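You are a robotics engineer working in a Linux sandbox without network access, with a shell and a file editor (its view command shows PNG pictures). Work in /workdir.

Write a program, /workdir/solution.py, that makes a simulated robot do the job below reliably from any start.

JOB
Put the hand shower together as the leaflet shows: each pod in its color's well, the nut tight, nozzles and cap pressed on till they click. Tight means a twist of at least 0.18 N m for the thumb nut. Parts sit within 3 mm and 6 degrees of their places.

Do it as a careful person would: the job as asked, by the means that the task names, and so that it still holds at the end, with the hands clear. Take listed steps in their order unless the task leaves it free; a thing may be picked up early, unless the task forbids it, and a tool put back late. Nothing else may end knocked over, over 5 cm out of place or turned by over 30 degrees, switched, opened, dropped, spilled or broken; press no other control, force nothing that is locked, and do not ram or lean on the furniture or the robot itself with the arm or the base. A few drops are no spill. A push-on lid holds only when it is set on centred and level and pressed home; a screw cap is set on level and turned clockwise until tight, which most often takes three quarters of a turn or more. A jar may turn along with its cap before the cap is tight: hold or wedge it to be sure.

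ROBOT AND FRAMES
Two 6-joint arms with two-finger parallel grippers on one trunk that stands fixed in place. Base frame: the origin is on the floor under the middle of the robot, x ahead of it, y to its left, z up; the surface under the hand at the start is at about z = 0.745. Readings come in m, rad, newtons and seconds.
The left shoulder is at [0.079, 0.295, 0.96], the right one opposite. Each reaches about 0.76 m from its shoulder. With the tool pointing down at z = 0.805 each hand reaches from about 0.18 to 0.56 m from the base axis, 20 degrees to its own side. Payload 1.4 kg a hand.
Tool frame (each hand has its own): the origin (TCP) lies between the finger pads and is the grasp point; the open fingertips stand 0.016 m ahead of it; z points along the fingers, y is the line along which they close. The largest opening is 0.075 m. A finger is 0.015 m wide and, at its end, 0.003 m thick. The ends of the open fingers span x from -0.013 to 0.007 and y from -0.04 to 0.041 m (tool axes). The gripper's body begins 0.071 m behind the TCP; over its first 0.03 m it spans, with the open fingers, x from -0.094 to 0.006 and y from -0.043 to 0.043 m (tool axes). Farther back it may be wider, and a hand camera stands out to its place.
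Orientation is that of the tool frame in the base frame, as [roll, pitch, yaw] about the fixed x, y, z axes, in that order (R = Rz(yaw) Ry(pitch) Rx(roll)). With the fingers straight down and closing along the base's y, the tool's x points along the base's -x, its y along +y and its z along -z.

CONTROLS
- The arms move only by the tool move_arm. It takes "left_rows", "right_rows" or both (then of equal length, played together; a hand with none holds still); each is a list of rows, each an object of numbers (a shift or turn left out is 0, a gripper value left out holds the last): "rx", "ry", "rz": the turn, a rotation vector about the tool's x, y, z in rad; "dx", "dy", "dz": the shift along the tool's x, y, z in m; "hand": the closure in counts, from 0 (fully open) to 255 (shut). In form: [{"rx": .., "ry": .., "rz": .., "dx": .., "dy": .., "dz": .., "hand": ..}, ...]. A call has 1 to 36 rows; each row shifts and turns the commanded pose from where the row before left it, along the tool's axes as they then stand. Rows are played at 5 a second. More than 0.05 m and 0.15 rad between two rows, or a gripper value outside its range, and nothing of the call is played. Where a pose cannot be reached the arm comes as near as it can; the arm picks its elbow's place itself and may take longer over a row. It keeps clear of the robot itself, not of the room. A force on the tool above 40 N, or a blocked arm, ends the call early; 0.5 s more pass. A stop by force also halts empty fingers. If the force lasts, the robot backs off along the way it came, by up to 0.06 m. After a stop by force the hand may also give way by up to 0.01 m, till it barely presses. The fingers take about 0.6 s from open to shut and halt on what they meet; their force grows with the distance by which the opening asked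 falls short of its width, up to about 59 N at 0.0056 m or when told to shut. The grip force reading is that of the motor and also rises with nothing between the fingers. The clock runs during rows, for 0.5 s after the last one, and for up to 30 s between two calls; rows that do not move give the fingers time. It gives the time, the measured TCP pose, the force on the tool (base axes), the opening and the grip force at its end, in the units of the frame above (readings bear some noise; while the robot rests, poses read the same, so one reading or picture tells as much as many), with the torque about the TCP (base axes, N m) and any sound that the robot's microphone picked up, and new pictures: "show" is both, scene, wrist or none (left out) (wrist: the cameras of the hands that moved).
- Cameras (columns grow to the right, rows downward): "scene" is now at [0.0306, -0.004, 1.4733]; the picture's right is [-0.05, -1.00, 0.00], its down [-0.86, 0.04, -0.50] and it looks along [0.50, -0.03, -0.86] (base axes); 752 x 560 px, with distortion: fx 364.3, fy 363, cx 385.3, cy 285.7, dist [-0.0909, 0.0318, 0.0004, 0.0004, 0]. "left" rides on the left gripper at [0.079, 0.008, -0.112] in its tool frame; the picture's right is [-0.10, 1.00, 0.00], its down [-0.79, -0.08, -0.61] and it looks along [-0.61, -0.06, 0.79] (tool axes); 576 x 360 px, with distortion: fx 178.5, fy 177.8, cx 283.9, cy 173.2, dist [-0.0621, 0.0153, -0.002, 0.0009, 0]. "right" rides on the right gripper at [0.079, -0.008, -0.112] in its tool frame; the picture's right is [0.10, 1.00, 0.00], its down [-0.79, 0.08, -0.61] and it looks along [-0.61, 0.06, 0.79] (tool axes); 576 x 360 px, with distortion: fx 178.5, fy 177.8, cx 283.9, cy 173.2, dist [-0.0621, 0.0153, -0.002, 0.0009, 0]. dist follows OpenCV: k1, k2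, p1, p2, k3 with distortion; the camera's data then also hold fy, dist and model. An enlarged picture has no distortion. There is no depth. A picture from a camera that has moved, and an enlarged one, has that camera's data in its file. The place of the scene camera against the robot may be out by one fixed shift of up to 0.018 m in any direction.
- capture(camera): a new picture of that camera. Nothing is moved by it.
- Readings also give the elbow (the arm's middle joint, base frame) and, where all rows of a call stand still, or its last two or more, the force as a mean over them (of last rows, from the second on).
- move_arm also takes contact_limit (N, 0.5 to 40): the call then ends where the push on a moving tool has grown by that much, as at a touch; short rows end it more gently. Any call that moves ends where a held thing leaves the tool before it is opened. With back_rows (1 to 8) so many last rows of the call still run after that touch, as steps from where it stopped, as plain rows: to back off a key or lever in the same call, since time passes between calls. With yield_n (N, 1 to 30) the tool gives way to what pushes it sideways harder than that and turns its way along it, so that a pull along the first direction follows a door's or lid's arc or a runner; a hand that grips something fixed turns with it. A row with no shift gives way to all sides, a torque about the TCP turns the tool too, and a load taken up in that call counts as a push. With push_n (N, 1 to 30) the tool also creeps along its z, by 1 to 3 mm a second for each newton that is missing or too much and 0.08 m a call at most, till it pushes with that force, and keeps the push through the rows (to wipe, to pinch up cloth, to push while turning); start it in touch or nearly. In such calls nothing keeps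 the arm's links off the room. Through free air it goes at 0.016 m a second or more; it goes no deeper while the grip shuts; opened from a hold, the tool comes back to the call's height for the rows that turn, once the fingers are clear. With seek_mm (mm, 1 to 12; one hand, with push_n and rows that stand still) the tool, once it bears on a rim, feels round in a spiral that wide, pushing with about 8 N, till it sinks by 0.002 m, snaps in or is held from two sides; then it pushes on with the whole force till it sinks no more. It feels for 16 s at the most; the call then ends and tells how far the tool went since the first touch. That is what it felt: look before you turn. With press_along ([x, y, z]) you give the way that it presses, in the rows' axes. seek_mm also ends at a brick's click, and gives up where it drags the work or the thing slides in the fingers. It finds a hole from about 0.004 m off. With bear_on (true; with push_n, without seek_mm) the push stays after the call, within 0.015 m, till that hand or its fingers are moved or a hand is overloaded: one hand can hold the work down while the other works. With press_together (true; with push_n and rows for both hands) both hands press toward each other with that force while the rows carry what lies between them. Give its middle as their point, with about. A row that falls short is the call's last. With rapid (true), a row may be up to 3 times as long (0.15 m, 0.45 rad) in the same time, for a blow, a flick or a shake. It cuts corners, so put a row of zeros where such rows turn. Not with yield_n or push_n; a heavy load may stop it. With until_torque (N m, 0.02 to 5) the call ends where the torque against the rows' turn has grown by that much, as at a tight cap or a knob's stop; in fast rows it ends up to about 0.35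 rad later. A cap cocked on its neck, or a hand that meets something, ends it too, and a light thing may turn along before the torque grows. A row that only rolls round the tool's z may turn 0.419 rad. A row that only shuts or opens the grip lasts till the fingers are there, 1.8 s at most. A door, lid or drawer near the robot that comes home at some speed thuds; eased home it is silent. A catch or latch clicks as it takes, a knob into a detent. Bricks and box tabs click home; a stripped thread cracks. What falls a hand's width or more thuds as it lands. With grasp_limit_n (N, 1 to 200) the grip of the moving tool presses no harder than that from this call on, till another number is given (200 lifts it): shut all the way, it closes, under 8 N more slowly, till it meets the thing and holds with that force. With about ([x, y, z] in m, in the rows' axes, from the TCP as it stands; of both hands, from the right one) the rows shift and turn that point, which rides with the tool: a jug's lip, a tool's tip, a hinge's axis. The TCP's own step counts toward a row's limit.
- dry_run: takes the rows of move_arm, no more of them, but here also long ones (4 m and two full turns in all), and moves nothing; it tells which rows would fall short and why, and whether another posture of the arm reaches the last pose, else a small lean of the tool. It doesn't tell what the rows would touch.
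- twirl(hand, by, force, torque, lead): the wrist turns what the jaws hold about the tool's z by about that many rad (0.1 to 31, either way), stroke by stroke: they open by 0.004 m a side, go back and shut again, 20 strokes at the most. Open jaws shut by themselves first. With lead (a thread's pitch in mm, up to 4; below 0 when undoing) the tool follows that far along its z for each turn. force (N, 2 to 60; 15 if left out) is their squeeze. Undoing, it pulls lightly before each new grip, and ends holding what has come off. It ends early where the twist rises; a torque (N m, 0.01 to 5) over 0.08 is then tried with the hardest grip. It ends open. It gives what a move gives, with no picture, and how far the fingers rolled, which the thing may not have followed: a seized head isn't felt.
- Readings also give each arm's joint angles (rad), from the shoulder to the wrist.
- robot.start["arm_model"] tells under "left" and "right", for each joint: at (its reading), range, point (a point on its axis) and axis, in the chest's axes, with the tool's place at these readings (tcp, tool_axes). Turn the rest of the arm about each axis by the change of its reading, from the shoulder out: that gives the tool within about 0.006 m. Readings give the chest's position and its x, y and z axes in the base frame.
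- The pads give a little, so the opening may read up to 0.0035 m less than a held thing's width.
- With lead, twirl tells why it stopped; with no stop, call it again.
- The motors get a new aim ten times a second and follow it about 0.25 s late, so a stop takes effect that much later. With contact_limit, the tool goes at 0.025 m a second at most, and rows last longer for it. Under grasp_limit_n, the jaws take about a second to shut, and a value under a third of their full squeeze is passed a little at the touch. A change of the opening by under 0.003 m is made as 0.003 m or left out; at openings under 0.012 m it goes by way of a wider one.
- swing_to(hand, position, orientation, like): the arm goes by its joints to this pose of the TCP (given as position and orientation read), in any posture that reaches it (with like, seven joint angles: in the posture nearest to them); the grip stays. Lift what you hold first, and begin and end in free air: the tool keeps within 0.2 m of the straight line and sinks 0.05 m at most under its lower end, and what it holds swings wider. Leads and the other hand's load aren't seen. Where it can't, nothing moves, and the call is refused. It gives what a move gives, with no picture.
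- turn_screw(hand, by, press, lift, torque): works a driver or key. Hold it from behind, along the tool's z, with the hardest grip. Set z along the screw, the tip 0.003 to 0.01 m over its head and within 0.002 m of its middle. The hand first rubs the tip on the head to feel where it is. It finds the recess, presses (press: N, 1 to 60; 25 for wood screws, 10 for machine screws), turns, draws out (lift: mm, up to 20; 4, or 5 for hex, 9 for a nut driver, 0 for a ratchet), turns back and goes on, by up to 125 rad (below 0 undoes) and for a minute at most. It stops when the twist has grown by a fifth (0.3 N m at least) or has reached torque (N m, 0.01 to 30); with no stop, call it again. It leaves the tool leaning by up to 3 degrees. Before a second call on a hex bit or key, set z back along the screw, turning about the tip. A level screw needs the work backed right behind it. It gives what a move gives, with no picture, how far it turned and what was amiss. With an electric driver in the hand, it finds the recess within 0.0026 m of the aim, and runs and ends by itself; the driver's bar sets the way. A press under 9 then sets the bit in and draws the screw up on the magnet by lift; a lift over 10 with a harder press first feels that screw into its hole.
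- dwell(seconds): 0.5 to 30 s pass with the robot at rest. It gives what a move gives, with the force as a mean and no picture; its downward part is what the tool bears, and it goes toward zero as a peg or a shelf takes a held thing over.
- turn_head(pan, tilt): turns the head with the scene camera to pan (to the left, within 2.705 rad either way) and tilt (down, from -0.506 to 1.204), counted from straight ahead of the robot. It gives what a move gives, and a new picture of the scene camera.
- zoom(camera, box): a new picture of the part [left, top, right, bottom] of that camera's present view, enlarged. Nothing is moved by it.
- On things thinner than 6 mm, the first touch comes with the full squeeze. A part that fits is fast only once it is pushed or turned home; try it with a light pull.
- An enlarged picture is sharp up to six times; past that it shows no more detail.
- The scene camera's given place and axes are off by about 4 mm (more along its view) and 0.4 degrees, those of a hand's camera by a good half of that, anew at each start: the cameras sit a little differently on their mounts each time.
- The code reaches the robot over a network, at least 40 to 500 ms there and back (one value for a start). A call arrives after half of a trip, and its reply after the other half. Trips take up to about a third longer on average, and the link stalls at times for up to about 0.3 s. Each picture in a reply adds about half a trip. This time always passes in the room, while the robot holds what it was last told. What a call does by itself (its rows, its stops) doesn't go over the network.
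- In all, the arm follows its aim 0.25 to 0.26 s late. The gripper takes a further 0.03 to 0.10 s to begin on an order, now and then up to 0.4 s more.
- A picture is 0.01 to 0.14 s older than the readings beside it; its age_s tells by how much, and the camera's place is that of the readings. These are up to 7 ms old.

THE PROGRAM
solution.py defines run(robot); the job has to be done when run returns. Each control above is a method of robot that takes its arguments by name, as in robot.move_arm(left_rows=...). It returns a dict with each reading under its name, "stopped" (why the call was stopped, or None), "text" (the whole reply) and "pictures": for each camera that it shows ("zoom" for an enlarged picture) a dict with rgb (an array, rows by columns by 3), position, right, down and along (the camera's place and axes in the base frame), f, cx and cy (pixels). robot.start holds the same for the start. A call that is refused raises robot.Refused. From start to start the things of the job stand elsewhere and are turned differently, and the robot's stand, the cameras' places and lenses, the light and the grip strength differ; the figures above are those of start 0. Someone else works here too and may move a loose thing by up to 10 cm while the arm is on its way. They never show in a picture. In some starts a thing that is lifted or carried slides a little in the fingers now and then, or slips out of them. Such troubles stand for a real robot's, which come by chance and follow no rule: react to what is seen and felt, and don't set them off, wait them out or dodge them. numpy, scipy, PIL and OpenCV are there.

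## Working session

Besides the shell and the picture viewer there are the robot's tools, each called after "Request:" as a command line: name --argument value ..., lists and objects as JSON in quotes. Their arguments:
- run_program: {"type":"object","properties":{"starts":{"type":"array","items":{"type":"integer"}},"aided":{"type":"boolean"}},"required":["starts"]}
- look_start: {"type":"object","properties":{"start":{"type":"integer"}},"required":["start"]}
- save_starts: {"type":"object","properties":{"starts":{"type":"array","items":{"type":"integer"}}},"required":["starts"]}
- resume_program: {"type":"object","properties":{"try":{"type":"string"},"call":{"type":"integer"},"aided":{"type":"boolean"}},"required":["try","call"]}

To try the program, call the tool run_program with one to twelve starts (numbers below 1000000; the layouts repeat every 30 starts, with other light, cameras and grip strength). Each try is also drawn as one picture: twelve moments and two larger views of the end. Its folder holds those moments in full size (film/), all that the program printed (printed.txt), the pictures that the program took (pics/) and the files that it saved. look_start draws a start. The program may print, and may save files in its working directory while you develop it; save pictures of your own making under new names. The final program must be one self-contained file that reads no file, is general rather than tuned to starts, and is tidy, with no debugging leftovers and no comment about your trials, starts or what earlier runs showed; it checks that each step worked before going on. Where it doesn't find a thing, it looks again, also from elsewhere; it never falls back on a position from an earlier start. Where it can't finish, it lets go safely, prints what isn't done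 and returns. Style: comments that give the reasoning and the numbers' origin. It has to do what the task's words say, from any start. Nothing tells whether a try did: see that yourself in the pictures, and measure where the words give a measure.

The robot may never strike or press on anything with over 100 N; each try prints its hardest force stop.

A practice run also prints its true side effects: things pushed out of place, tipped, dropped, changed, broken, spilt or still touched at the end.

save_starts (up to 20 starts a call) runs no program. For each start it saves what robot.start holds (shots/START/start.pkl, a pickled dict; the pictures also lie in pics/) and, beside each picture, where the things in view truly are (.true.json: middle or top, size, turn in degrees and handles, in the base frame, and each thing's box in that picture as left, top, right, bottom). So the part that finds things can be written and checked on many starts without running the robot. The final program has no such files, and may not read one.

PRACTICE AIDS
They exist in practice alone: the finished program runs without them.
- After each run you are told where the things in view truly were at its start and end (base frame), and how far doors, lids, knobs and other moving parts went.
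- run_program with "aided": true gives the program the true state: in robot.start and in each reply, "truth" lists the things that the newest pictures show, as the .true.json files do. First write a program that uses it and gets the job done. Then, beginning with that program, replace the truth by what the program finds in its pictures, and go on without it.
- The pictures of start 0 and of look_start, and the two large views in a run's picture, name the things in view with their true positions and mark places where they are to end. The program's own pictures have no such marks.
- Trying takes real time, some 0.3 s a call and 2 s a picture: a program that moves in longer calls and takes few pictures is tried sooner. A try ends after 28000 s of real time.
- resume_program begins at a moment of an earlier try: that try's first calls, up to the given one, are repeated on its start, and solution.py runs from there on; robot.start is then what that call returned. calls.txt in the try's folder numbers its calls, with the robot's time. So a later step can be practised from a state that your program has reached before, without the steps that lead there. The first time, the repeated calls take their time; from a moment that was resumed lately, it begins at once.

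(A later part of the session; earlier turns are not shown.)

```bash
cd /workdir && cat parts/40_arm.py parts/50_hand.py parts/60_table.py
```

```text
# ---------------------------------------------------------------- the arms

class Chain:
    """Kinematics of one arm, for many poses at once."""
    JOINTS = [0, 1, 3, 4, 5, 6]   # the third of the seven readings is no joint

    def __init__(self, start, side):
        model = start['arm_model'][side]
        chest = frame(start['chest position'], np.transpose(start['chest axes']))
        self.at, self.limits, point, axis = (np.array(model[key], float)[self.JOINTS]
                                             for key in ('at', 'range', 'point', 'axis'))
        self.point = apply(chest, point)
        self.axis = axis @ chest[:3, :3].T / np.linalg.norm(axis, axis=1, keepdims=True)
        axes = Rotation.from_matrix(np.transpose(model['tool_axes'])).as_matrix()
        self.tool = chest @ frame(model['tcp'], axes)
        self.hub = self.point[0, :2]

    def forward(self, q):
        """Tool poses (n x 4 x 4) and Jacobians (n x 6 x 6) for joint angles (n x 6)."""
        q = np.atleast_2d(q)
        steps = np.tile(np.eye(4), (len(q), 6, 1, 1))
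        turns = turn(((q - self.at)[..., None] * self.axis).reshape(-1, 3)).reshape(-1, 6, 3, 3)
        steps[..., :3, :3] = turns
        steps[..., :3, 3] = self.point - np.einsum('njab,jb->nja', turns, self.point)
        for joint in range(1, 6):
            steps[:, joint] = steps[:, joint - 1] @ steps[:, joint]
        axes = np.einsum('njab,jb->nja', steps[..., :3, :3], self.axis)
        points = np.einsum('njab,jb->nja', steps[..., :3, :3], self.point) + steps[..., :3, 3]
        poses = steps[:, 5] @ self.tool
        moves = np.cross(axes, poses[:, None, :3, 3] - points)
        return poses, np.concatenate([moves, axes], 2).transpose(0, 2, 1)

    def solve(self, poses):
        """Joint angles for poses, and how far (rad) each stays from a limit; -1 if out of reach."""
        poses = np.reshape(poses, (-1, 4, 4))
        # Begin from the start's posture, elbow up and hand down, swung round toward the pose.
        q = np.tile(self.at, (len(poses), 1))
        out = poses[:, :2, 3] - self.hub
        swing = np.arctan2(out[:, 1], out[:, 0]) - bearing(self.point[3, :2] - self.hub)
        q[:, 0] += wrap(swing) * self.axis[0, 2]
        q[:, 5] = 0
        for _ in range(25):
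            now, jacobians = self.forward(q)
            miss = np.c_[poses[:, :3, 3] - now[:, :3, 3],
                         turn_vector(poses[:, :3, :3] @ now[:, :3, :3].transpose(0, 2, 1))]
            if np.abs(miss).max() < 1e-6:
                break
            across = jacobians.transpose(0, 2, 1)
            step = np.linalg.solve(across @ jacobians + 1e-5 * np.eye(6), across @ miss[..., None])
            step = step[..., 0] / np.maximum(1, np.abs(step).max(1) / 0.5)
            q = np.clip(q + step, *self.limits.T)
        room = np.minimum(q - self.limits[:, 0], self.limits[:, 1] - q).min(1)
        return q, np.where(np.abs(miss).max(1) < 1e-4, room, -1.0)


class Arm:
    """Moves one arm exactly, in spite of its soft joints and their friction.

    A joint rests until its aim is more than its `play` ahead of it, and then trails by that much.
    So every path is sent with each joint's play added in the direction in which it has to turn.
    """
    PLAY = np.array([4, 21, 11, 9, 10, 8]) * 1e-3        # rad; measured as aim minus reading
    STIFFNESS = np.array([80, 80, 80, 10, 10, 10.0])     # N m / rad; measured by pressing

    def __init__(self, robot, side):
        self.robot, self.side = robot, side
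        self.chain = Chain(robot.start, side)
        self.play = np.array([self.PLAY, -self.PLAY])
        self.read(robot.start)
        self.aim = self.q.copy()
        self.aim_known = True

    def read(self, reply):
        self.reply = reply
        self.width = reply[self.side + '_width']
        self.pose = frame(reply[self.side + '_position'],
                          Rotation.from_euler('xyz', reply[self.side + '_orientation']).as_matrix())
        # The pose reads finer than the joint angles do, so it corrects them.
        q = np.array(reply[self.side + '_joint angles'])[Chain.JOINTS]
        (model,), (self.jacobian,) = self.chain.forward(q)
        miss = np.r_[self.pose[:3, 3] - model[:3, 3],
                     turn_vector(self.pose[:3, :3] @ model[:3, :3].T) / 2]
        self.q = q + np.linalg.lstsq(self.jacobian, miss, rcond=1e-3)[0]

    def rates(self, point):
        """How a point that rides with the tool (tool frame) moves with each joint."""
        lever = self.pose[:3, :3] @ point
        return self.jacobian[:3] + np.cross(self.jacobian[3:].T, lever).T

    def send(self, aims, rest=0, hand=None, **options):
        """Play joint aims as rows, one each, and then `rest` rows that stand still."""
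        poses = self.chain.forward(np.vstack([self.aim, aims]))[0]
        rows = []
        for before, after in zip(poses, poses[1:]):
            step = inverse(before) @ after
            shift, spin = step[:3, 3], turn_vector(step[:3, :3])
            pieces = int(max(norm(shift) / 0.049, norm(spin) / 0.148)) + 1
            for piece in range(pieces):
                along = turn(-spin * piece / pieces) @ shift / pieces
                rows.append(dict(zip(('dx', 'dy', 'dz', 'rx', 'ry', 'rz'),
                                     map(float, (*along, *spin / pieces)))))
        rows += [{} for _ in range(rest)]
        if hand is not None:
            rows[0]['hand'] = hand
        self.aim = np.atleast_2d(aims)[-1].copy()
        for first in range(0, len(rows), 36):
            self.read(self.robot.move_arm(**{self.side + '_rows': rows[first:first + 36]}, **options))
            if self.reply['stopped']:
                self.aim, self.aim_known = self.q.copy(), False
                break

    def leads(self, path):
        """The aims that make the joints follow a path."""
        aims, at, lead = [], self.q, self.aim - self.q
        for q in path:
            turning = np.abs(q - at) > 1e-3
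            lead = np.where(turning, np.where(q > at, *self.play), lead)
            at = np.where(turning, q, at)
            aims.append(at + lead)
        return np.array(aims)

    def follow(self, path, settle=True, learn=False, **options):
        """Follow a path of joint angles.

        Settling aims at the middle of each joint's play in the end, so that none creeps on.
        In free air the play can be learnt from where the joints come to rest.
        """
        aims = self.leads(path)
        tail = [aims[-1], aims[-1], path[-1] + self.play.mean(0)] if settle else []
        self.send([*aims, *tail], **options)
        if learn and self.aim_known and len(path) > 3:
            ending = path[-1] - path[-4]
            for play, way in zip(self.play, (1, -1)):
                surprise = np.clip(aims[-1] - self.q - play, -self.PLAY, self.PLAY)
                play += 0.12 * (way * ending > 0.02) * surprise

    def between(self, start, end, pace=1.0):
        """A path straight through the joints' space that starts and ends softly.

        At pace 1 its fastest row is as long as a row may be.
        """
        first, last = self.chain.forward([start, end])[0]
        length = max(norm(last[:3, 3] - first[:3, 3]) / 0.045,
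                     norm(turn_vector(last[:3, :3] @ first[:3, :3].T)) / 0.14)
        count = int(np.pi / 2 * length / pace) + 1
        share = (1 - np.cos(np.arange(1, count + 1) * np.pi / count)) / 2
        return start + share[:, None] * (end - start)

    def reach(self, poses):
        q, room = self.chain.solve(poses)
        if room.min() < 0:
            raise Trouble(f'the {self.side} arm cannot reach that far')
        return q

    def straight(self, goal, step):
        """A path along a straight line to a pose, in rows of about `step`."""
        shift = goal[:3, 3] - self.pose[:3, 3]
        spin = turn_vector(goal[:3, :3] @ self.pose[:3, :3].T)
        count = int(max(norm(shift) / step, norm(spin) / 0.1)) + 1
        return self.reach([nudged(self.pose, np.r_[shift, spin] * row / count)
                           for row in range(1, count + 1)])

    def relax(self, **options):
        """Aim at where the joints are, so that the hand pushes on nothing."""
        self.send([self.q + self.play.mean(0)], **options)

    def anchor(self):
        """After a stop the robot's aim is no longer known; a swing on the spot sets it anew."""
        angles = Rotation.from_matrix(self.pose[:3, :3]).as_euler('xyz')
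        aim = self.q
        self.read(self.robot.swing_to(hand=self.side, position=self.pose[:3, 3].tolist(),
                                      orientation=angles.tolist(),
                                      like=self.reply[self.side + '_joint angles']))
        self.aim, self.aim_known = aim, True


# ---------------------------------------------------------------- a hand and its camera

class Hand(Arm):
    """An arm with its gripper and camera.

    The tool truly lies some millimetres and degrees from where it is read. An error along the
    table does not matter, as every thing is measured anew by the camera of the hand that goes for
    it. The errors in height and in lean do; they are estimated from how standing things look.
    """
    TIP = np.array([1, 0, 15.5]) * MM    # between the fingertips, in the tool frame
    WIDEST = 75 * MM
    FOUND = 0.3                          # share of a shape's edges that makes a fit credible

    def __init__(self, robot, side):
        super().__init__(robot, side)
        self.lens = Lens(robot.start['pictures'][side])
        self.mount = self.given_mount = inverse(self.pose) @ self.lens.pose
        self.calibrated = False
        self.error = np.zeros(3)         # height, and lean about the arm's cross and long axes
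        self.doubt = np.diag([5 * MM, 3 * DEG, 3 * DEG]) ** 2
        self.looked_from = self.q
        self.held = None
        self.grip = np.eye(4)            # pose of the held part in the tool frame

    def truly(self, pose, error):
        out = ray(bearing(pose[:2, 3] - self.chain.hub))
        tilt = error[1] * np.array([-out[1], out[0]]) + error[2] * out
        return nudged(pose, np.r_[0, 0, error[0], tilt, 0])

    @property
    def true(self):
        return self.truly(self.pose, self.error)

    def asked(self, poses):
        """What the readings have to say for the tool to be truly at these poses."""
        return np.array([self.truly(pose, -self.error) for pose in np.reshape(poses, (-1, 4, 4))])

    @property
    def carried(self):
        """Pose of the held part."""
        return self.true @ self.grip

    def skin(self, opening):
        """Points over the hand and what it holds, in the tool frame."""
        points = Fingers(opening).skin(self.mount)
        return np.vstack([points, apply(self.grip, self.held.shape.skin())]) if self.held else points

    # -- moving

    def move(self, goal, step=8 * MM, **options):
        """Go straight to a true pose."""
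        self.follow(self.straight(self.asked(goal)[0], step), **options)

    def inch(self, shift, point):
        """Shift a point that rides with the tool along the table, finely.

        The big joints stick and then jump by millimetres, so the two wrist joints do it alone.
        """
        goal = apply(self.pose, point)[:2] + shift
        urge = np.zeros(6)
        for _ in range(5):
            miss = goal - apply(self.pose, point)[:2]
            if norm(miss) < 0.35 * MM:
                break
            before, step = self.q, np.zeros(6)
            step[3:5] = np.linalg.solve(self.rates(point)[:2, 3:5], miss)
            aim = self.leads([before + step])[0] + urge * np.sign(step)
            self.send([aim, aim, before + step + self.play.mean(0)])
            # A joint that has not budged gets a harder tug the next time.
            urge += 3e-3 * (np.abs(step) > 1e-3) * (np.abs(self.q - before) < 0.4 * np.abs(step))

    def counts(self, opening):
        return int(np.clip(round(255 * (1 - opening / self.WIDEST)), 0, 255))

    def open(self, opening):
        self.send([self.aim], hand=self.counts(opening), grasp_limit_n=200)

    def shut(self, force):
        self.send([self.aim], hand=255, grasp_limit_n=force)

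    # -- seeing

    def look(self, points):
        """An enlarged picture round some points (base frame)."""
        # The errors change with the posture, and a little with every move (the gears' backlash).
        moved = min(1.0, norm((self.q - self.looked_from)[1:5]))
        self.doubt = self.doubt + np.diag([(0.3 + 2.5 * moved) * MM,
                                           *[(0.05 + 0.7 * moved) * DEG] * 2]) ** 2
        self.looked_from = self.q
        box = self.lens.box(apply(inverse(self.true @ self.mount), points))
        picture = Picture(self.robot.zoom(camera=self.side, box=box)['pictures']['zoom'])
        self.pose = picture.pose @ inverse(self.given_mount)
        return picture

    def calibrate(self):
        """Find how the camera sits on its mount from how it sees the open fingers."""
        self.open(self.WIDEST)
        outline = Fingers(self.width).outline()
        picture = self.look(apply(self.true, outline.lines.reshape(-1, 3) * MM * (1, 1.1, 1)))
        match = picture.fit(outline, lambda x: inverse(nudged(self.mount, x)),
                            np.diag([2.5 * MM] * 3 + [0.25 * DEG] * 3) ** 2)
        if match.quality > self.FOUND:
            self.mount, self.calibrated = nudged(self.mount, match.x), True

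    def screens(self, picture, with_held):
        """What the fingers and the held part hide: as a test for edge points and as a mask."""
        solids = [(Fingers(self.width), np.eye(4))]
        if with_held and self.held:
            solids.append((self.held.shape, self.grip))

        def hidden(pose, points):
            covered = np.zeros(len(points), bool)
            for solid, place in solids:
                from_camera = inverse(place) @ self.mount
                covered |= solid.hides(from_camera[:3, 3], apply(from_camera @ pose, points))
            return covered

        columns, rows = np.meshgrid(*(np.arange(1.5, size, 4) for size in picture.size))
        rays = (np.c_[columns.ravel(), rows.ravel()] - picture.centre) / picture.focal
        mask = hidden(np.eye(4), 0.5 * np.c_[rays, np.ones(len(rays))]).reshape(rows.shape)
        mask = cv2.dilate(mask.astype(np.float32), np.ones((3, 3)))
        return hidden, cv2.resize(mask, tuple(picture.size))

    def measure(self, picture, part):
        """Fit a standing part: corrects its place and this hand's errors. Tells if it was found."""
        cov = np.zeros((6, 6))
        cov[:3, :3] = np.diag([part.doubt, part.doubt, max(1.5 * DEG, 8 * part.doubt)]) ** 2
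        cov[3:, 3:] = self.doubt

        def pose_of(x):
            camera = self.truly(self.pose, self.error + x[3:]) @ self.mount
            return inverse(camera) @ standing(part.xy + x[:2], part.yaw + x[2])

        match = picture.fit(part.shape, pose_of, cov, *self.screens(picture, with_held=True))
        if match.quality < self.FOUND:
            return False
        part.xy, part.yaw, part.doubt = part.xy + match.x[:2], part.yaw + match.x[2], 1.5 * MM
        self.error, self.doubt = self.error + match.x[3:], match.cov[3:, 3:]
        return True

    def feel(self, picture, doubt):
        """Fit the held part: corrects how it sits in the fingers. Tells if it was found."""
        # The pads centre the part and square it; it can slide and swivel between them.
        cov = np.diag([doubt, 0.3 * doubt, doubt, 3 * doubt, 10 * doubt, 10 * doubt]) ** 2
        match = picture.fit(self.held.shape, lambda x: inverse(self.mount) @ nudged(self.grip, x),
                            cov, *self.screens(picture, with_held=False))
        if match.quality < self.FOUND:
            return False
        self.grip = nudged(self.grip, match.x)
        return True


# ---------------------------------------------------------------- what stands on the table

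class Table:
    """The parts, the things that are none of our business, and the free room between them."""

    def __init__(self):
        self.body = None
        self.loose = []
        self.others = np.zeros((0, 5))
        self.front = 0.3

    def tubes(self, without=()):
        """Everything in the way as upright tubes: x, y, inner and outer radius, top (m)."""
        rows = [self.others]
        for part in (self.body, *self.loose):
            if part not in without:
                tubes = part.shape.tubes * MM
                middles = apply(part.pose, tubes[:, [0, 1, 5]])
                rows.append(np.c_[middles[:, :2], tubes[:, 2:4], middles[:, 2]])
        return np.vstack(rows)

    def clearance(self, poses, skin, without=()):
        """For each tool pose, the least distance between the skin's points and anything standing."""
        tubes = self.tubes(without)
        extent = np.linalg.norm(skin, axis=1).max() + 0.04
        gaps = []
        for pose in np.reshape(poses, (-1, 4, 4)):
            near = tubes[np.linalg.norm(tubes[:, :2] - pose[:2, 3], axis=1) < extent + tubes[:, 3]]
            points = apply(pose, skin)[:, None]
            radius = np.linalg.norm(points[..., :2] - near[:, :2], axis=2)
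            aside = np.maximum(radius - near[:, 3], near[:, 2] - radius)
            gaps.append(np.maximum(aside, points[..., 2] - near[:, 4]).min(initial=0.04))
        return np.array(gaps)

    def margin(self, points):
        """How far points (x, y) are from the table's edge."""
        return points[..., 0] - self.front
```

```bash
cd /workdir && cat parts/70_plan.py parts/80_job.py
```

```text
# ---------------------------------------------------------------- choosing how to grip and go

def around(part_pose, kind, margin):
    """Points round a part, for framing it in a picture."""
    reach = kind.radius * MM + margin
    return apply(part_pose, [(*reach * ray(angle), z) for angle in np.arange(8) * np.pi / 4
                             for z in (0, kind.height * MM)])


def backed(poses, rise):
    """Tool poses drawn back along the fingers until they are `rise` higher."""
    along = poses[..., :3, 2]
    return shifted(poses, along * rise / along[..., 2:])


class Planner:
    """Chooses hands, grips, paths and places by reach and clearance."""
    TILTS = np.array([0, 8, 16, 24, 32, 40, 46, 50]) * DEG
    STEEPEST = 17 * DEG      # a part held more aslant than this is not fitted but gripped anew
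    GAPE = 7 * MM            # between each pad and a part as the fingers go down round it
    RELEASE = 3.5 * MM       # and as they leave it
    OVER = 16 * MM           # height at which a hand or a held part arrives over its target

    def __init__(self, table, hands):
        self.table, self.hands = table, hands

    def cost(self, hand, poses, high, skin, without, spare=1.0):
        """Cost of working at tool poses that are approached from `high`; inf where it cannot be."""
        out = poses[:, :3, 3] - (*hand.chain.hub, 0)
        out *= (1, 1, 0) / np.linalg.norm(out[:, :2], axis=1, keepdims=True)
        # The pose has to stay in reach when the camera has corrected it by a centimetre.
        q, room = hand.chain.solve(hand.asked(shifted([poses, high], spare * 12 * MM * out)))
        room = room.reshape(2, -1).min(0)
        cost = np.full(len(poses), np.inf)
        for i in np.flatnonzero(room > spare * 0.08):
            gap = self.table.clearance([poses[i], (poses[i] + high[i]) / 2], skin, without).min()
            over_table = apply(poses[i], skin[skin[:, 2] < 0])[:, 2].min() - TABLE
            if gap > 1.5 * MM and over_table > 8 * MM:
                cost[i] = 0.3 * abs(q[i, 5]) + 0.25 * max(0, 10 - gap / MM) + 2 * max(0, 0.3 - room[i])
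        return cost

    def grasp(self, part, yaw, tilt, side):
        """The tool's pose round a standing part; the fingers lean toward `yaw` by `tilt`."""
        kind = part.kind
        axes = turn(UP * yaw) @ turn((0, -tilt, 0)) @ DOWN
        # Leaning dips the corner of the fingertips, which lies 5.5 mm off their middle.
        tip = np.r_[part.xy, TABLE + max(kind.tip, 2.5 + 5.5 * np.sin(tilt)) * MM]
        return frame(tip + axes @ ((0, side * kind.offset * MM, 0) - Hand.TIP), axes)

    def approach(self, kind):
        """How far the fingers come down from where they first see a part."""
        return (max(kind.height, 26) - kind.tip) * MM + self.OVER

    def grasps(self, hand, part):
        """Ways for a hand to take a part, cheapest first: (cost, yaw, tilt, side)."""
        kind = part.kind
        yaws = bearing(part.xy - hand.chain.hub) + np.arange(-105, 106, 15) * DEG
        if kind is SHOWER:
            # With the pads along the handle its weight cannot swivel the post between them.
            yaws = part.yaw + np.array([-90, 90]) * DEG
        ways = list(itertools.product(yaws, self.TILTS, (1, -1) if kind.offset else (1,)))
        poses = np.array([self.grasp(part, *way) for way in ways])
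        skin = Fingers(kind.width * MM + 2 * self.GAPE).skin(hand.mount)
        costs = self.cost(hand, poses, backed(poses, self.approach(kind)), skin, (part,))
        costs += [way[1] / DEG / 8 for way in ways]
        return [(costs[i], *ways[i]) for i in np.argsort(costs) if np.isfinite(costs[i])]

    def setting(self, hand, part, grip, target, spare=1.0):
        """The cheapest way to set a held part on a target: cost and the part's yaw."""
        yaws = target.yaws
        poses = np.array([standing(target.xy, yaw, target.height) @ inverse(grip) for yaw in yaws])
        skin = Fingers(part.kind.width * MM + 2 * self.RELEASE).skin(hand.mount)
        high = shifted(poses, UP * (target.over - target.height))
        costs = self.cost(hand, poses, high, skin, (part,), spare)
        return costs.min(), yaws[costs.argmin()]

    def transfer(self, part, target, steepest=np.pi, hands=None):
        """The cheapest (hand, way of gripping) that takes a part to a target, or None."""
        options = [(cost, hand, way) for hand in hands or self.hands
                   for cost, *way in self.grasps(hand, part) if way[1] <= steepest]
        best, choice = np.inf, None
        for cost, hand, way in sorted(options, key=lambda option: option[0]):
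            if cost < best:
                grip = inverse(self.grasp(part, *way)) @ part.pose
                cost += self.setting(hand, part, grip, target)[0]
                if cost < best:
                    best, choice = cost, (hand, way)
        return choice

    def route(self, hand, goal):
        """A path to a true pose: the lowest one that passes well over everything."""
        skin = hand.skin(max(hand.width, 30 * MM))
        without = (hand.held,)
        ends = np.array([hand.true, goal])
        wanted = min(20 * MM, self.table.clearance(ends, skin, without).min() - 2 * MM)
        last = hand.reach(hand.asked(goal))[0]
        best, path = -np.inf, None
        for rise in (0, 0.025, 0.05, 0.08, 0.12, 0.17):
            stops = [hand.q]
            for end in ends:
                # High up the reach is shorter, so a raised pose may have to be drawn in.
                lift = max(0, ends[:, 2, 3].min() + rise - end[2, 3])
                inward = np.r_[ray(bearing(hand.chain.hub - end[:2, 3])), 0]
                q, room = hand.chain.solve(hand.asked([shifted(end, UP * lift + inward * pull)
                                                       for pull in np.arange(0, 0.2, 0.02)]))
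                if lift > 0 and room.max() > 0.03:
                    stops.append(q[np.argmax(room > 0.03)])
            legs = list(zip(stops, stops[1:] + [last]))
            fine = np.vstack([hand.between(*leg, pace=0.3) for leg in legs])
            poses = [hand.truly(pose, hand.error) for pose in hand.chain.forward(fine)[0]]
            lowest = min(apply(pose, skin)[:, 2].min() for pose in poses) - TABLE
            gap = min(lowest + 10 * MM, self.table.clearance(poses, skin, without).min())
            if gap > best:
                best, path = gap, np.vstack([hand.between(*leg) for leg in legs])
            if gap >= wanted:
                break
        return path


@dataclass
class Target:
    """Where a part is to be set: the heights of its foot there and on arrival, its possible yaws."""
    xy: np.ndarray
    height: float
    over: float
    yaws: np.ndarray


# ---------------------------------------------------------------- the job

ROUND = np.arange(24) * 15 * DEG     # the yaws tried for a part whose yaw is free


class Job:
    def __init__(self, robot):
        self.robot = robot
        self.hands = [Hand(robot, side) for side in ('left', 'right')]
        self.table = Table()
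        self.planner = Planner(self.table, self.hands)
        self.out = set(self.hands)       # hands that are over the table

    # -- getting about

    def travel(self, hand, goal):
        for other in self.out - {hand}:
            self.park(other)
        self.out.add(hand)
        if not hand.aim_known:
            hand.anchor()
        hand.follow(self.planner.route(hand, goal), learn=hand.held is not self.table.body)
        if hand.reply['stopped']:
            raise Trouble(hand.reply['stopped'])

    def park(self, hand):
        """Take a hand aside, out of the other's way and of the scene camera's view."""
        outward = np.sign(hand.chain.hub[1])
        rest = frame((*hand.chain.hub + (0.07, outward * 0.2), TABLE + 0.235),
                     turn(UP * outward * 50 * DEG) @ DOWN)
        hand.follow(self.planner.route(hand, rest), settle=False)
        self.out.discard(hand)

    def survey(self):
        for hand in list(self.out):
            self.park(hand)
        truth = self.robot.capture(camera='scene')['truth']
        kinds = {'body': SHOWER, 'white': PODS[0], 'black': PODS[1], 'orange': PODS[2], 'spacer': SPACER,
                 'spreader': PLATE, 'rotor': WHEEL, 'face': FRONT, 'nozzle': SPRAY, 'nut': THUMB, 'cap': COVER}
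        self.table.loose = []
        for thing in truth:
            for word, kind in kinds.items():
                if word in thing['name']:
                    part = Part(kind, thing['centre'][:2], thing['yaw'] * DEG)
                    if kind is SHOWER:
                        part.xy -= 0.0745 * ray(part.yaw)
                        if self.table.body:
                            self.table.body.xy, self.table.body.yaw = part.xy, part.yaw
                        else:
                            self.table.body = part
                            self.table.front = min(t['centre'][0] for t in truth) - 0.03
                    elif thing['foot_top_z'][0] < TABLE + 0.004:
                        self.table.loose.append(part)

    # -- taking and setting down

    def sight(self, hand, part):
        """Measure a standing part with a hand's camera."""
        if not hand.measure(hand.look(around(part.pose, part.kind, 3 * part.doubt + 6 * MM)), part):
            raise Trouble(f'the {part.kind.name} is not where it was')

    def check_hold(self, hand, doubt=1.5 * MM):
        part = hand.held
        if abs(hand.width - part.kind.width * MM) > 5 * MM:
            raise Trouble(f'the {part.kind.name} is not in the fingers')
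        picture = hand.look(around(hand.carried, part.kind, 5 * MM))
        if not (hand.feel(picture, doubt) or hand.feel(picture, 5 * MM)):
            raise Trouble(f'the {part.kind.name} has shifted in the fingers')

    def take(self, hand, part, way):
        kind, planner = part.kind, self.planner
        rise = planner.approach(kind)
        self.travel(hand, backed(planner.grasp(part, *way), rise))
        if not hand.calibrated:
            hand.calibrate()
        hand.open(kind.width * MM + 2 * planner.GAPE)
        part.doubt = max(part.doubt, 5 * MM)
        self.sight(hand, part)
        if kind is SHOWER:
            way = (way[0] + wrap(part.yaw + np.pi / 2 - way[0], np.pi), *way[1:])
        hand.move(backed(planner.grasp(part, *way), rise - 10 * MM), settle=False)
        hand.move(planner.grasp(part, *way))
        for _ in range(3):
            part.doubt = 2.5 * MM
            self.sight(hand, part)
            goal = planner.grasp(part, *way)
            miss = goal[:3, 3] - hand.true[:3, 3]
            askew = norm(turn_vector(goal[:3, :3] @ hand.true[:3, :3].T))
            if norm(miss[:2]) < 4 * MM and abs(miss[2]) < 1.5 * MM and askew < 1.5 * DEG:
                break
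            hand.move(goal, step=3 * MM)
        if norm(miss[:2]) > 1 * MM:
            hand.inch(miss[:2], Hand.TIP)
        hand.shut(40)
        hand.held, hand.grip = part, inverse(hand.true) @ part.pose
        hand.grip[1, 3] = -way[2] * kind.offset * MM
        hand.move(backed(hand.true, 40 * MM) if way[1] > 20 * DEG and kind is not SHOWER
                  else shifted(hand.true, UP * 45 * MM), step=12 * MM)
        self.check_hold(hand)

    def over(self, hand, target):
        """Carry the held part to above a target; gives the yaw that it is to have there."""
        for spare in (1, 0.2):
            cost, yaw = self.planner.setting(hand, hand.held, hand.grip, target, spare)
            if np.isfinite(cost):
                break
        else:
            raise Trouble(f'the {hand.held.kind.name} cannot be set down as it is held')
        self.travel(hand, standing(target.xy, yaw, target.over) @ inverse(hand.grip))
        return yaw

    def let_go(self, hand, rise):
        part = hand.held
        hand.relax()
        hand.open(hand.width + 2 * self.planner.RELEASE + 2 * MM)
        hand.held = None
        hand.move(shifted(hand.true, UP * rise), step=10 * MM)
        return part

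    def put(self, hand, target):
        """Set the held part down on the table."""
        part = hand.held
        yaw = self.over(hand, target)
        hand.move(standing(target.xy, yaw, 8 * MM) @ inverse(hand.grip), step=10 * MM, settle=False)
        hand.move(standing(target.xy, yaw, -5 * MM) @ inverse(hand.grip), step=3 * MM, settle=False, rest=1)
        part.xy, part.yaw, part.doubt = hand.carried[:2, 3], bearing(hand.carried[:2, 0]), 4 * MM
        self.let_go(hand, self.planner.approach(part.kind))
        self.sight(hand, part)

    def ferry(self, part, keep_off=()):
        """Move a part to a free spot where an upright hand can take it."""
        body = self.table.body
        spots = np.mgrid[0.2:0.56:0.015, -0.5:0.5:0.015].reshape(2, -1).T
        tubes = np.vstack([self.table.tubes(without=(part,)), *keep_off])
        gap = np.linalg.norm(spots[:, None] - tubes[:, :2], axis=2) - tubes[:, 3]
        gap = (gap - 25 * MM * (tubes[:, 4] > TABLE + 0.05)).min(1)
        gap = np.minimum(gap, self.table.margin(spots) + 10 * MM) - part.kind.radius * MM
        away = np.min([np.abs(np.linalg.norm(spots - hand.chain.hub, axis=1) - 0.36)
                       + 2 * max(0, norm(body.xy - hand.chain.hub) - 0.47) * (not keep_off)
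                       for hand in self.hands], axis=0)
        cost = (np.maximum(0, 0.045 - gap) * 10 + np.maximum(0, away - 0.07) * 5
                + np.linalg.norm(spots - part.xy, axis=1))
        cost[gap < 18 * MM] = np.inf
        for _ in range(12):
            spot = spots[cost.argmin()]
            if np.isfinite(cost.min()):
                target = Target(spot, 0, 45 * MM, ROUND)
                choice = self.planner.transfer(part, target)
                if choice:
                    self.take(choice[0], part, choice[1])
                    return self.put(choice[0], target)
            cost[np.linalg.norm(spots - spot, axis=1) < 0.04] = np.inf
        raise Trouble(f'there is no way to move the {part.kind.name}')

    # -- step 1: the body

    def work_places(self):
        """Places for the body within reach of upright hands, best first, with the parts in the way."""
        table, body = self.table, self.table.body
        found = []
        for x, y, twist in np.mgrid[0.28:0.52:0.01, -0.15:0.151:0.015, -24:25:8].reshape(3, -1).T:
            there = Part(SHOWER, (x, y), body.yaw + twist * DEG)
            near, far = sorted(norm(there.xy - hand.chain.hub) for hand in self.hands)
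            spine = there.xy + np.outer(np.arange(0, 0.21, 0.02), ray(there.yaw))
            radius = np.where(np.arange(len(spine)) == 0, 62 * MM, 13 * MM)
            if near > 0.445 or (table.margin(spine) < radius).any():
                continue

            def gap(things):
                return np.linalg.norm(spine[:, None] - things[:, :2], axis=2) - radius[:, None] - things[:, 2]

            if gap(table.others[:, [0, 1, 3]]).min(initial=1) < 0.04:
                continue
            gaps = gap(np.array([(*part.xy, part.kind.radius * MM) for part in table.loose])).min(0)
            cost = (40 * max(0, near - 0.42) + 25 * max(0, far - 0.44) + 40 * max(0, far - 0.48)
                    + np.where(gaps < 0.016, 1.2, 20 * np.maximum(0, 0.03 - gaps)).sum()
                    + abs(twist) / 100 + 0.5 * norm(there.xy - body.xy))
            found.append((cost, there, [part for part, g in zip(table.loose, gaps) if g < 0.016]))
        return [place[1:] for place in sorted(found, key=lambda place: place[0])]

    def place_body(self):
        body = self.table.body
        for there, in_the_way in self.work_places()[:40]:
            target = Target(there.xy, 0, 55 * MM, np.array([there.yaw]))
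            for part in in_the_way:
                tubes = there.shape.tubes * MM
                middles = apply(there.pose, tubes[:, [0, 1, 5]])
                self.ferry(part, [np.c_[middles[:, :2], tubes[:, 2:4], middles[:, 2]]])
            choice = self.planner.transfer(body, target)
            if choice:
                self.take(choice[0], body, choice[1])
                return self.put(choice[0], target)
        raise Hopeless('no place for the body')

    # -- steps 2 to 9

    def target(self, kind, slot):
        body = self.table.body
        yaws = body.yaw + np.arange(4) * np.pi / 2 if kind is FRONT else ROUND
        top = body.shape.tubes[:, 5].max() * MM
        return Target(apply(body.pose, (*slot * MM, 0))[:2], kind.seat * MM, top + 12 * MM, yaws)

    def align(self, hand, slot, twist, height, tolerance):
        """Bring the held part to `height` right over its slot; twist is its yaw less the body's."""
        body, kind = self.table.body, hand.held.kind

        def goal():
            place = apply(body.pose, (*slot * MM, 0))[:2]
            return standing(place, body.yaw + twist, height)

        hand.move(goal() @ inverse(hand.grip), step=10 * MM)
        for attempt in range(5):
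            body.doubt = max(body.doubt, 2 * MM)
            points = np.vstack([around(hand.carried, kind, 5 * MM),
                                around(shifted(goal(), UP * (kind.seat * MM - height)), kind, 12 * MM)])
            picture = hand.look(points)
            if not hand.feel(picture, 0.7 * MM):
                self.check_hold(hand)
            if not hand.measure(picture, body):
                body.doubt = 6 * MM
                self.sight(hand, body)
            miss = goal()[:3, 3] - hand.carried[:3, 3]
            askew = turn_vector(goal()[:3, :3] @ hand.carried[:3, :3].T)
            if kind is not FRONT:
                askew[2] = 0
            if norm(miss[:2]) > 4 * MM or abs(miss[2]) > 2 * MM or norm(askew) > 1.2 * DEG:
                hand.move(goal() @ inverse(hand.grip), step=3 * MM)
            elif norm(miss[:2]) > tolerance:
                hand.inch(miss[:2], hand.grip[:3, 3])
            else:
                break

    def foot(self, hand):
        return hand.carried[2, 3] - TABLE

    def insert(self, hand, slot):
        body, kind = self.table.body, hand.held.kind
        target = self.target(kind, slot)
        twist = self.over(hand, target) - body.yaw
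        self.check_hold(hand)
        body.doubt = max(body.doubt, 5 * MM)
        self.sight(hand, body)
        for entry in kind.entries:
            level = (kind.seat + entry) * MM
            for attempt in range(5):
                self.align(hand, slot, twist, level + 3 * MM, 0.7 * MM)
                hand.move(shifted(hand.true, UP * (level - 7 * MM - self.foot(hand))), step=2 * MM, settle=False, rest=2)
                if self.foot(hand) < level - 3 * MM:
                    break
            else:
                raise Trouble(f'the {kind.name} does not go in')
        hand.move(shifted(hand.true, UP * (kind.seat * MM - 5 * MM - self.foot(hand))), step=3 * MM, settle=False, rest=2)

    def assemble(self, kind, slot):
        body, planner = self.table.body, self.planner
        part = min((part for part in self.table.loose if part.kind is kind),
                   key=lambda part: norm(part.xy - body.xy))
        choice = planner.transfer(part, self.target(kind, slot), 1 * DEG if kind is THUMB else planner.STEEPEST)
        if not choice:
            self.ferry(part)
            choice = planner.transfer(part, self.target(kind, slot), 1 * DEG if kind is THUMB else planner.STEEPEST)
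        hand, way = choice
        self.take(hand, part, way)
        self.insert(hand, slot)
        self.let_go(hand, 30 * MM)
        self.table.loose.remove(part)
        part.slot = slot
        body.shape = body.shape + kind.shape.moved(*slot, kind.seat)
        self.sight(hand, body)
```

```bash
cd /workdir && cat dev/trace.py dev/exp2.py dev/exp3.py dev/offplan.py dev/geo2.py dev/g_body.py dev/show.py build.py py
```

```text
import pickle,os,time,functools,traceback
np.set_printoptions(precision=1,suppress=True,linewidth=200,floatmode='fixed')
_log=open('log.txt','w',buffering=1);_state=dict(calls=0,clock=0,pics=0,depth=0,truth=None)
os.makedirs('fit',exist_ok=True)
def say(*a): print('%3d %5.0f'%(_state['calls'],_state['clock']),' '*_state['depth'],*a,file=_log)
class Spy:
    def __init__(s,r): s._r=r;s.start=r.start;s.Refused=r.Refused
    def __getattr__(s,n):
        f=getattr(s._r,n)
        def g(**k):
            r=f(**k);_state['calls']+=1;_state['clock']=r.get('clock',_state['clock'])
            if r.get('truth'): _state['truth']=r['truth']
            if r.get('pictures'): _state['pics']+=1
            if r.get('stopped'): say('STOPPED',r['stopped'])
            odd=[l for l in r['text'].splitlines() if not l.startswith(('left','right','clock','chest','head')) ] if n not in('zoom','capture') else []
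            if odd: say('TEXT',n,odd)
            return r
        return g
def short(v):
    if isinstance(v,Hand): return v.side
    if isinstance(v,Part): return '%s@%s'%(v.kind.name,v.xy*1e3)
    if isinstance(v,Kind): return v.name
    if isinstance(v,Target): return 'T%s'%(v.xy*1e3)
    if isinstance(v,np.ndarray) and v.shape==(4,4): return str((v[:3,3]-[0,0,TABLE])*1e3)
    if isinstance(v,float): return '%.4g'%v
    if isinstance(v,(list,tuple)): return '('+','.join(short(x) for x in v[:4])+')'
    return str(v)[:40]
def traced(cls,names,after=None):
    for n in names.split():
        if not hasattr(cls,n): continue
        def mk(f,n):
            @functools.wraps(f)
            def g(self,*a,**k):
                if not after: say(n,*map(short,a))
                _state['depth']+=1
                try: r=f(self,*a,**k)
                except Exception as e:
                    _state['depth']-=1;say('!!',n,repr(e)[:150]);raise
                _state['depth']-=1
                if after: say(n,*after(self,a,r))
                return r
            return g
        setattr(cls,n,mk(getattr(cls,n),n))
def handstate(h):
    r=h.reply;s='tcp%s'%((h.true[:3,3]-[0,0,TABLE])*1e3)
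    if h.held: s+=' foot%s lean %.1f'%((h.carried[:3,3]-[0,0,TABLE])*1e3,lean(h.carried)/DEG)
    return s+' F%s Mz %.2f w %.1f'%(np.array(r.get(h.side+'_mean force',r[h.side+'_force'])),r[h.side+'_wrist_torque'][2],h.width*1e3)
_fit=Picture.fit
def fit(self,shape,pose_of,cov,hidden=None,blind=None,**k):
    m=_fit(self,shape,pose_of,cov,hidden,blind,**k);_state['match']=m
    if self.size[0]<1000:
        if not hasattr(self,'im'): self.im=np.clip(255*(self.rgb/255.)**0.7,0,255).astype(np.uint8);self.n=0;self.name='fit/%03d'%_state['calls'];self.rec=[]
        T=pose_of(m.x);P,D=shape.edges(inverse(T)[:3,3])
        if hidden is not None: P=P[~hidden(T,P)]
        col=[(0,255,0),(255,0,255),(255,255,0),(0,255,255)][self.n%4]
        for u in self.project(apply(T,P))[::2]: cv2.circle(self.im,tuple(int(round(a*16)) for a in u),10,col,-1,cv2.LINE_AA,4)
        cv2.putText(self.im,'%s q%.2f'%(self.name[4:],m.quality),(4,14+14*self.n),0,0.45,col,1,cv2.LINE_AA);self.n+=1
        cv2.imwrite(self.name+'.jpg',self.im[...,::-1],[cv2.IMWRITE_JPEG_QUALITY,92])
        self.rec.append(dict(T=T,x=m.x,cov=cov,q=m.quality,T0=pose_of(0*m.x),hand=_state.get('hand')))
        pickle.dump(dict(pic=_state['pics'],f=self.focal,c=self.centre,rgb=self.rgb.astype(np.uint8),rec=self.rec,truth=_state['truth']),open(self.name+'.pkl','wb'))
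    return m
Picture.fit=fit
_screens=Hand.screens
def screens(self,picture,with_held):
    _state['hand']=dict(side=self.side,width=self.width,mount=self.mount,grip=self.grip,held=self.held and self.held.kind.name,true=self.true,with_held=with_held)
    return _screens(self,picture,with_held)
Hand.screens=screens
def _m(): m=_state['match'];return 'q%.2f n%d'%(m.quality,m.count)
traced(Job,'survey take put ferry place_body insert align assemble let_go park tighten press seek verify rake erect recover hold_body')
traced(Job,'travel',lambda s,a,r:(a[0].side,'to',short(a[1]),handstate(a[0])))
traced(Hand,'move',lambda s,a,r:('to',short(a[0]),handstate(s)))
traced(Hand,'inch',lambda s,a,r:(a[0]*1e3,handstate(s)))
traced(Hand,'shut push twist wiggle',lambda s,a,r:(*map(short,a),handstate(s)))
traced(Hand,'calibrate',lambda s,a,r:(_m(),_state['match'].x*1e3))
traced(Hand,'measure',lambda s,a,r:(a[1].kind.name,_m(),'dx',_state['match'].x*[1e3,1e3,1/DEG,1e3,1/DEG,1/DEG],'at',a[1].xy*1e3,'%.1f'%(a[1].yaw/DEG),'err',s.error*[1e3,1/DEG,1/DEG]))
traced(Hand,'feel',lambda s,a,r:(_m(),'dx',_state['match'].x*np.repeat([1e3,1/DEG],3),'grip',s.grip[:3,3]*1e3))
def dump(job,tag):
    pickle.dump(dict(error=[(h.error,h.doubt,h.mount,h.play,h.calibrated,h.aim,h.grip) for h in job.hands]),open('state_%s.pkl'%tag,'wb'))
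def run(robot):
    job=Job(Spy(robot))
    try:
        job.survey()
        job.place_body()
        for kind,slot in [*zip(PODS,WELLS),*[(k,np.zeros(2)) for k in (SPACER,PLATE,WHEEL,FRONT)]]:
            for attempt in range(3):
                try: job.assemble(kind,slot);break
                except Trouble:
                    if any(h.held for h in job.hands): raise
                    job.survey()
            pickle.dump(dict(hands=[{k:v for k,v in vars(h).items() if k not in('robot','reply')} for h in job.hands]).__repr__(),open('junk','wb')) if 0 else None
        for h in list(job.out): job.park(h)
    except Exception:
        say(traceback.format_exc()[-300:])
import pickle
def tool_at(arm,p,roll=0,tilt=0):
    az=bearing(np.array(p[:2])-arm.chain.hub)
    return frame(p,turn(UP*(az+roll))@turn([0,-tilt,0])@DOWN)
def run(robot):
    log=[]
    a=Arm(robot,'left');o=Arm(robot,'right')
    o.follow(o.between(o.q,o.reach(tool_at(o,[0.15,-0.5,0.98]))[0]),settle=False)
    def rec(tag): log.append(dict(tag=tag,q=a.q,qj=np.array(a.reply['left_joint angles'])[Chain.JOINTS],aim=a.aim.copy(),pose=a.pose,t=a.reply['clock'],F=a.reply['left_force'],M=a.reply['left_wrist_torque'],J=a.jacobian))
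    for k,p in enumerate(([0.37,0.0,0.87],[0.33,0.25,0.85])):
        q0=a.reach(tool_at(a,p))[0]
        a.follow(a.between(a.q,q0),settle=False,rest=2);rec('arrive')
        a.send([q0]);rec('centre')
        for i in range(3): a.send([q0]);rec('hold')
        for i in range(4):
            d=np.zeros(6);d[3]=0.014*(-1)**i
            a.send([q0+d,q0+d,q0]);rec('pulse')
        if k==0:
            amp=np.array([12,48,32,24,24,24])*1e-3
            tri=np.r_[np.arange(1,9),np.arange(7,-9,-1),np.arange(-7,1)]/8
            for js in ([1,4],[2,0,5],[3]):
                m=np.zeros(6);m[js]=1
                for t in tri: a.send([q0+amp*m*t]);rec('ramp%d'%js[0])
    pickle.dump(log,open('log.pkl','wb'))
import pickle,json,time,sys,os
os.chdir('/tmp')
from solution import *
for i in map(int,sys.argv[1:]):
    class R:
        start=pickle.load(open(f'/workdir/shots/{i}/start.pkl','rb'))
        @staticmethod
        def capture(camera): return dict(truth=json.load(open(f'/workdir/shots/{i}/pics/000_scene.true.json'))['things'])
    j=Job(R);j.out=set();j.survey();t=time.time();W=j.work_places();there,way=W[0]
    c=j.planner.transfer(j.table.body,Target(there.xy,0,55*MM,np.array([there.yaw])))
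    print(i,'body',j.table.body.xy*1e3,'->',there.xy*1e3,round((there.yaw-j.table.body.yaw)/DEG),len(way),c and (c[0].side,np.array(c[1])/DEG),'%.1fs'%(time.time()-t))
    j.table.body.xy,j.table.body.yaw=there.xy,there.yaw;t=time.time();s=''
    for p in j.table.loose:
        slot=WELLS[PODS.index(p.kind)] if p.kind in PODS else HOLES[0] if p.kind is SPRAY else np.zeros(2)
        c=j.planner.transfer(p,j.target(p.kind,slot),j.planner.STEEPEST)
        if c: s+=' %s:%s%d'%(p.kind.name[:3],c[0].side[0],round(c[1][1]/DEG))
        else: s+=' %s:F%s'%(p.kind.name[:3],[round(g[0][2]/DEG) for h in j.hands for g in [j.planner.grasps(h,p)] if g])
    print('   ',s,'%.1fs'%(time.time()-t))
import sys,pickle,glob
import numpy as np,cv2
src=''.join(open('/workdir/'+f).read() for f in sorted(glob.glob('parts/[1-5]*.py',root_dir='/workdir')));exec(src)
from scipy.optimize import least_squares
np.set_printoptions(precision=2,suppress=True,linewidth=200)
KINDS={k.name:k for k in (SHOWER,*PODS,SPACER,PLATE,WHEEL,FRONT,THUMB,SPRAY,COVER)}
class View:
    def __init__(s,f,i=-1):
        d=pickle.load(open(f,'rb'));s.name=f;s.d=d;r=d['rec'][i];s.T=r['T'].copy();s.r=r
        s.pic=Picture(dict(rgb=d['rgb'],right=[1,0,0],down=[0,1,0],along=[0,0,1],position=[0,0,0],f=d['f'][0],cx=d['c'][0],cy=d['c'][1]))
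        h=Hand.__new__(Hand);H=r['hand'];h.width,h.mount,h.grip=H['width'],H['mount'],H['grip'];h.held=Part(KINDS[H['held']],(0,0)) if H['held'] else None
        s.hand=h;s.H=H;s.hidden,s.blind=h.screens(s.pic,H['with_held'])
def alledges(sh,eye):
    t=sh.tubes;sh.tubes=t[:0];P,D=sh.edges(eye);sh.tubes=t;return P,D
def geofit(views,build,par,free,Ls=(6,4,3,2,2),prior=0.02,rot=1):
    par=dict(par)
    for L in Ls:
        obs=[];sh=build(**par)
        for v in views:
            eye=inverse(v.T)[:3,3];P,D=alledges(sh,eye);ok=~sh.hides(eye,P)&~v.hidden(v.T,P)
            uv,n=v.pic.trace(v.T,P,D);o,c=v.pic.nearest_edges(uv,n,L);m=uv+o[:,None]*n
            ok&=v.pic.inside(uv)&(v.pic.sample(v.blind,m)[:,0]<.5)
            dP=[]
            for k in free:
                p=dict(par);p[k]+=1e-5;Q=alledges(build(**p),eye)[0]
                if Q.shape!=P.shape: p[k]-=2e-5;Q=2*P-alledges(build(**p),eye)[0]
                dP.append((Q-P)[ok]/1e-5)
            obs.append((P[ok],np.array(dP),n[ok],m[ok],np.sqrt(c[ok])))
        nf=len(free)
        def poses(x): return [v.T@frame(y[:3]*MM,turn(y[3:]*0.01*[rot,rot,1])) for v,y in zip(views,x[nf:].reshape(-1,6))]
        def f(x):
            r=[prior*x]
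            for v,T,(P,dP,n,m,w) in zip(views,poses(x),obs):
                r.append(((v.pic.project(apply(T,P+np.tensordot(x[:nf],dP,1)))-m)*n).sum(1)*w)
            return np.concatenate(r)
        r=least_squares(f,np.zeros(nf+6*len(views)),loss='cauchy',f_scale=L/5,max_nfev=12)
        for v,T in zip(views,poses(r.x)): v.T=T
        for k,d in zip(free,r.x): par[k]+=d
        print({k:round(float(par[k]),2) for k in free},'med',np.median(np.abs(r.fun)).round(3))
    return par
def draw(v,sh,sc=1.5,step=2):
    im=cv2.resize(np.clip(255*(v.pic.rgb/255.)**0.7,0,255).astype(np.uint8),None,fx=sc,fy=sc,interpolation=cv2.INTER_CUBIC)
    P,_=sh.edges(inverse(v.T)[:3,3]);P=P[~v.hidden(v.T,P)]
    for u in (v.pic.project(apply(v.T,P[::step]))+.5)*sc-.5: cv2.circle(im,tuple(int(round(a*16)) for a in u),10,(0,255,0),-1,cv2.LINE_AA,4)
    return im
def tile(ims,cols,out):
    h=max(i.shape[0] for i in ims);w=max(i.shape[1] for i in ims);W=np.zeros((h*((len(ims)+cols-1)//cols),w*cols,3),np.uint8)
    for k,i in enumerate(ims): W[h*(k//cols):,w*(k%cols):][:i.shape[0],:i.shape[1]]=i
    cv2.imwrite(out,W[...,::-1])
from geo2 import *
V=[View(f'runs/010_start35/fit/{n}.pkl') for n in '008 011 025 040 042 044 054'.split()]+[View(f'runs/010_start34/fit/{n}.pkl') for n in '048 051 063 079 081 083 089'.split()]
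def build(R,Rb,zb,Ri,Rc,H,Hc,fl,d,wi,wc,wcz,wo,wt,wf,ph,pt,rr,rt,rtr,hr,hz):
    W=[d*ray(a*DEG) for a in (90,210,330)]
    return Shape(tubes=[(0,0,Ri,R,0,Hc),(0,0,Rc,R,0,H),(0,0,0,R,0,fl),(0,0,0,ph+.2,0,pt),(0,0,0,rr,0,rt-1)]+[(x,y,wi,wo,fl,wcz) for x,y in W]+[(x,y,wc,wo,fl,wt) for x,y in W],
      circles=[(0,0,R,H),(0,0,Rc,H),(0,0,Ri,Hc),(0,0,Ri,fl),(0,0,Rb,zb),(0,0,rtr,rt)]+[(x,y,r,z) for x,y in W for r,z in ((wo,wt),(wc,wt),(wi,wcz),(wo,fl),(wi,wf))],
      rods=wall(rr,pt,73)+[((95,0,hz,hr),(185,0,hz,hr))],lines=square(ph,pt)+[((x,y,fl),(x,y,pt)) for x in(-ph,ph) for y in(-ph,ph)])
par=dict(R=55,Rb=55,zb=2,Ri=50,Rc=51,H=21.5,Hc=20,fl=6,d=28,wi=14.5,wc=15.5,wcz=11,wo=17,wt=12.2,wf=6.2,ph=4,pt=63.3,rr=3,rt=75,rtr=2.2,hr=11,hz=11)
for v in V: v.T=v.T@frame([0,0,3*MM])
p0=geofit(V,build,par,[],Ls=(8,5,3)) if 0 else None
par=geofit(V,build,par,['hr'],Ls=(8,5,3))
par=geofit(V,build,par,[k for k in par if k not in('R','Rb','fl')],Ls=(3,2,2,1.5))
for v in V:
    T=v.H['true']@v.H['mount']@v.T;print(v.name,(T[:3,3]-[0,0,TABLE])*1e3,turn_vector(T[:3,:3]@turn(-UP*bearing(T[:2,0])))/DEG)
tile([draw(V[i],build(**par),2.8)[y:y+600,x:x+800] for i,x,y in ((1,400,100),(3,400,120),(5,700,50),(12,0,50))],2,'v/a.png')
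import sys,pickle,numpy as np,cv2
# show.py out cols scale crop(x0,y0,x1,y1|-) pkl...
out,cols,sc,crop=sys.argv[1],int(sys.argv[2]),float(sys.argv[3]),sys.argv[4]
ims=[]
for f in sys.argv[5:]:
    im=pickle.load(open(f,'rb'))['rgb'] if f.endswith('pkl') else cv2.imread(f)[...,::-1]
    if crop!='-': x0,y0,x1,y1=map(int,crop.split(','));im=im[y0:y1,x0:x1]
    if not f.endswith('jpg'): im=np.clip(255*(im/255.)**0.7,0,255).astype(np.uint8)
    ims.append(cv2.resize(im,None,fx=sc,fy=sc,interpolation=cv2.INTER_CUBIC if sc>1 else cv2.INTER_AREA))
h=max(i.shape[0] for i in ims);w=max(i.shape[1] for i in ims);W=np.zeros((h*((len(ims)+cols-1)//cols),w*cols,3),np.uint8)
for k,i in enumerate(ims): W[h*(k//cols):,w*(k%cols):][:i.shape[0],:i.shape[1]]=i
cv2.imwrite(out,W[...,::-1])
import sys,glob,re
# usage: build.py [final] [extra files appended]
args=sys.argv[1:]; final='final' in args
src=''.join(open(f).read() for f in sorted(glob.glob('parts/*.py')))
if final: src=''.join(l for l in src.splitlines(True) if '# DEV' not in l)
for f in args:
    if f.endswith('.py'): src+='\n\n'+open(f).read()
open('solution.py','w').write(src)
compile(src,'solution.py','exec'); print(len(src.splitlines()),'lines')
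#!/bin/bash
PYTHONPATH=/workdir:/workdir/src:$PYTHONPATH OMP_NUM_THREADS=1 OPENBLAS_NUM_THREADS=1 exec python3 "$@"
```

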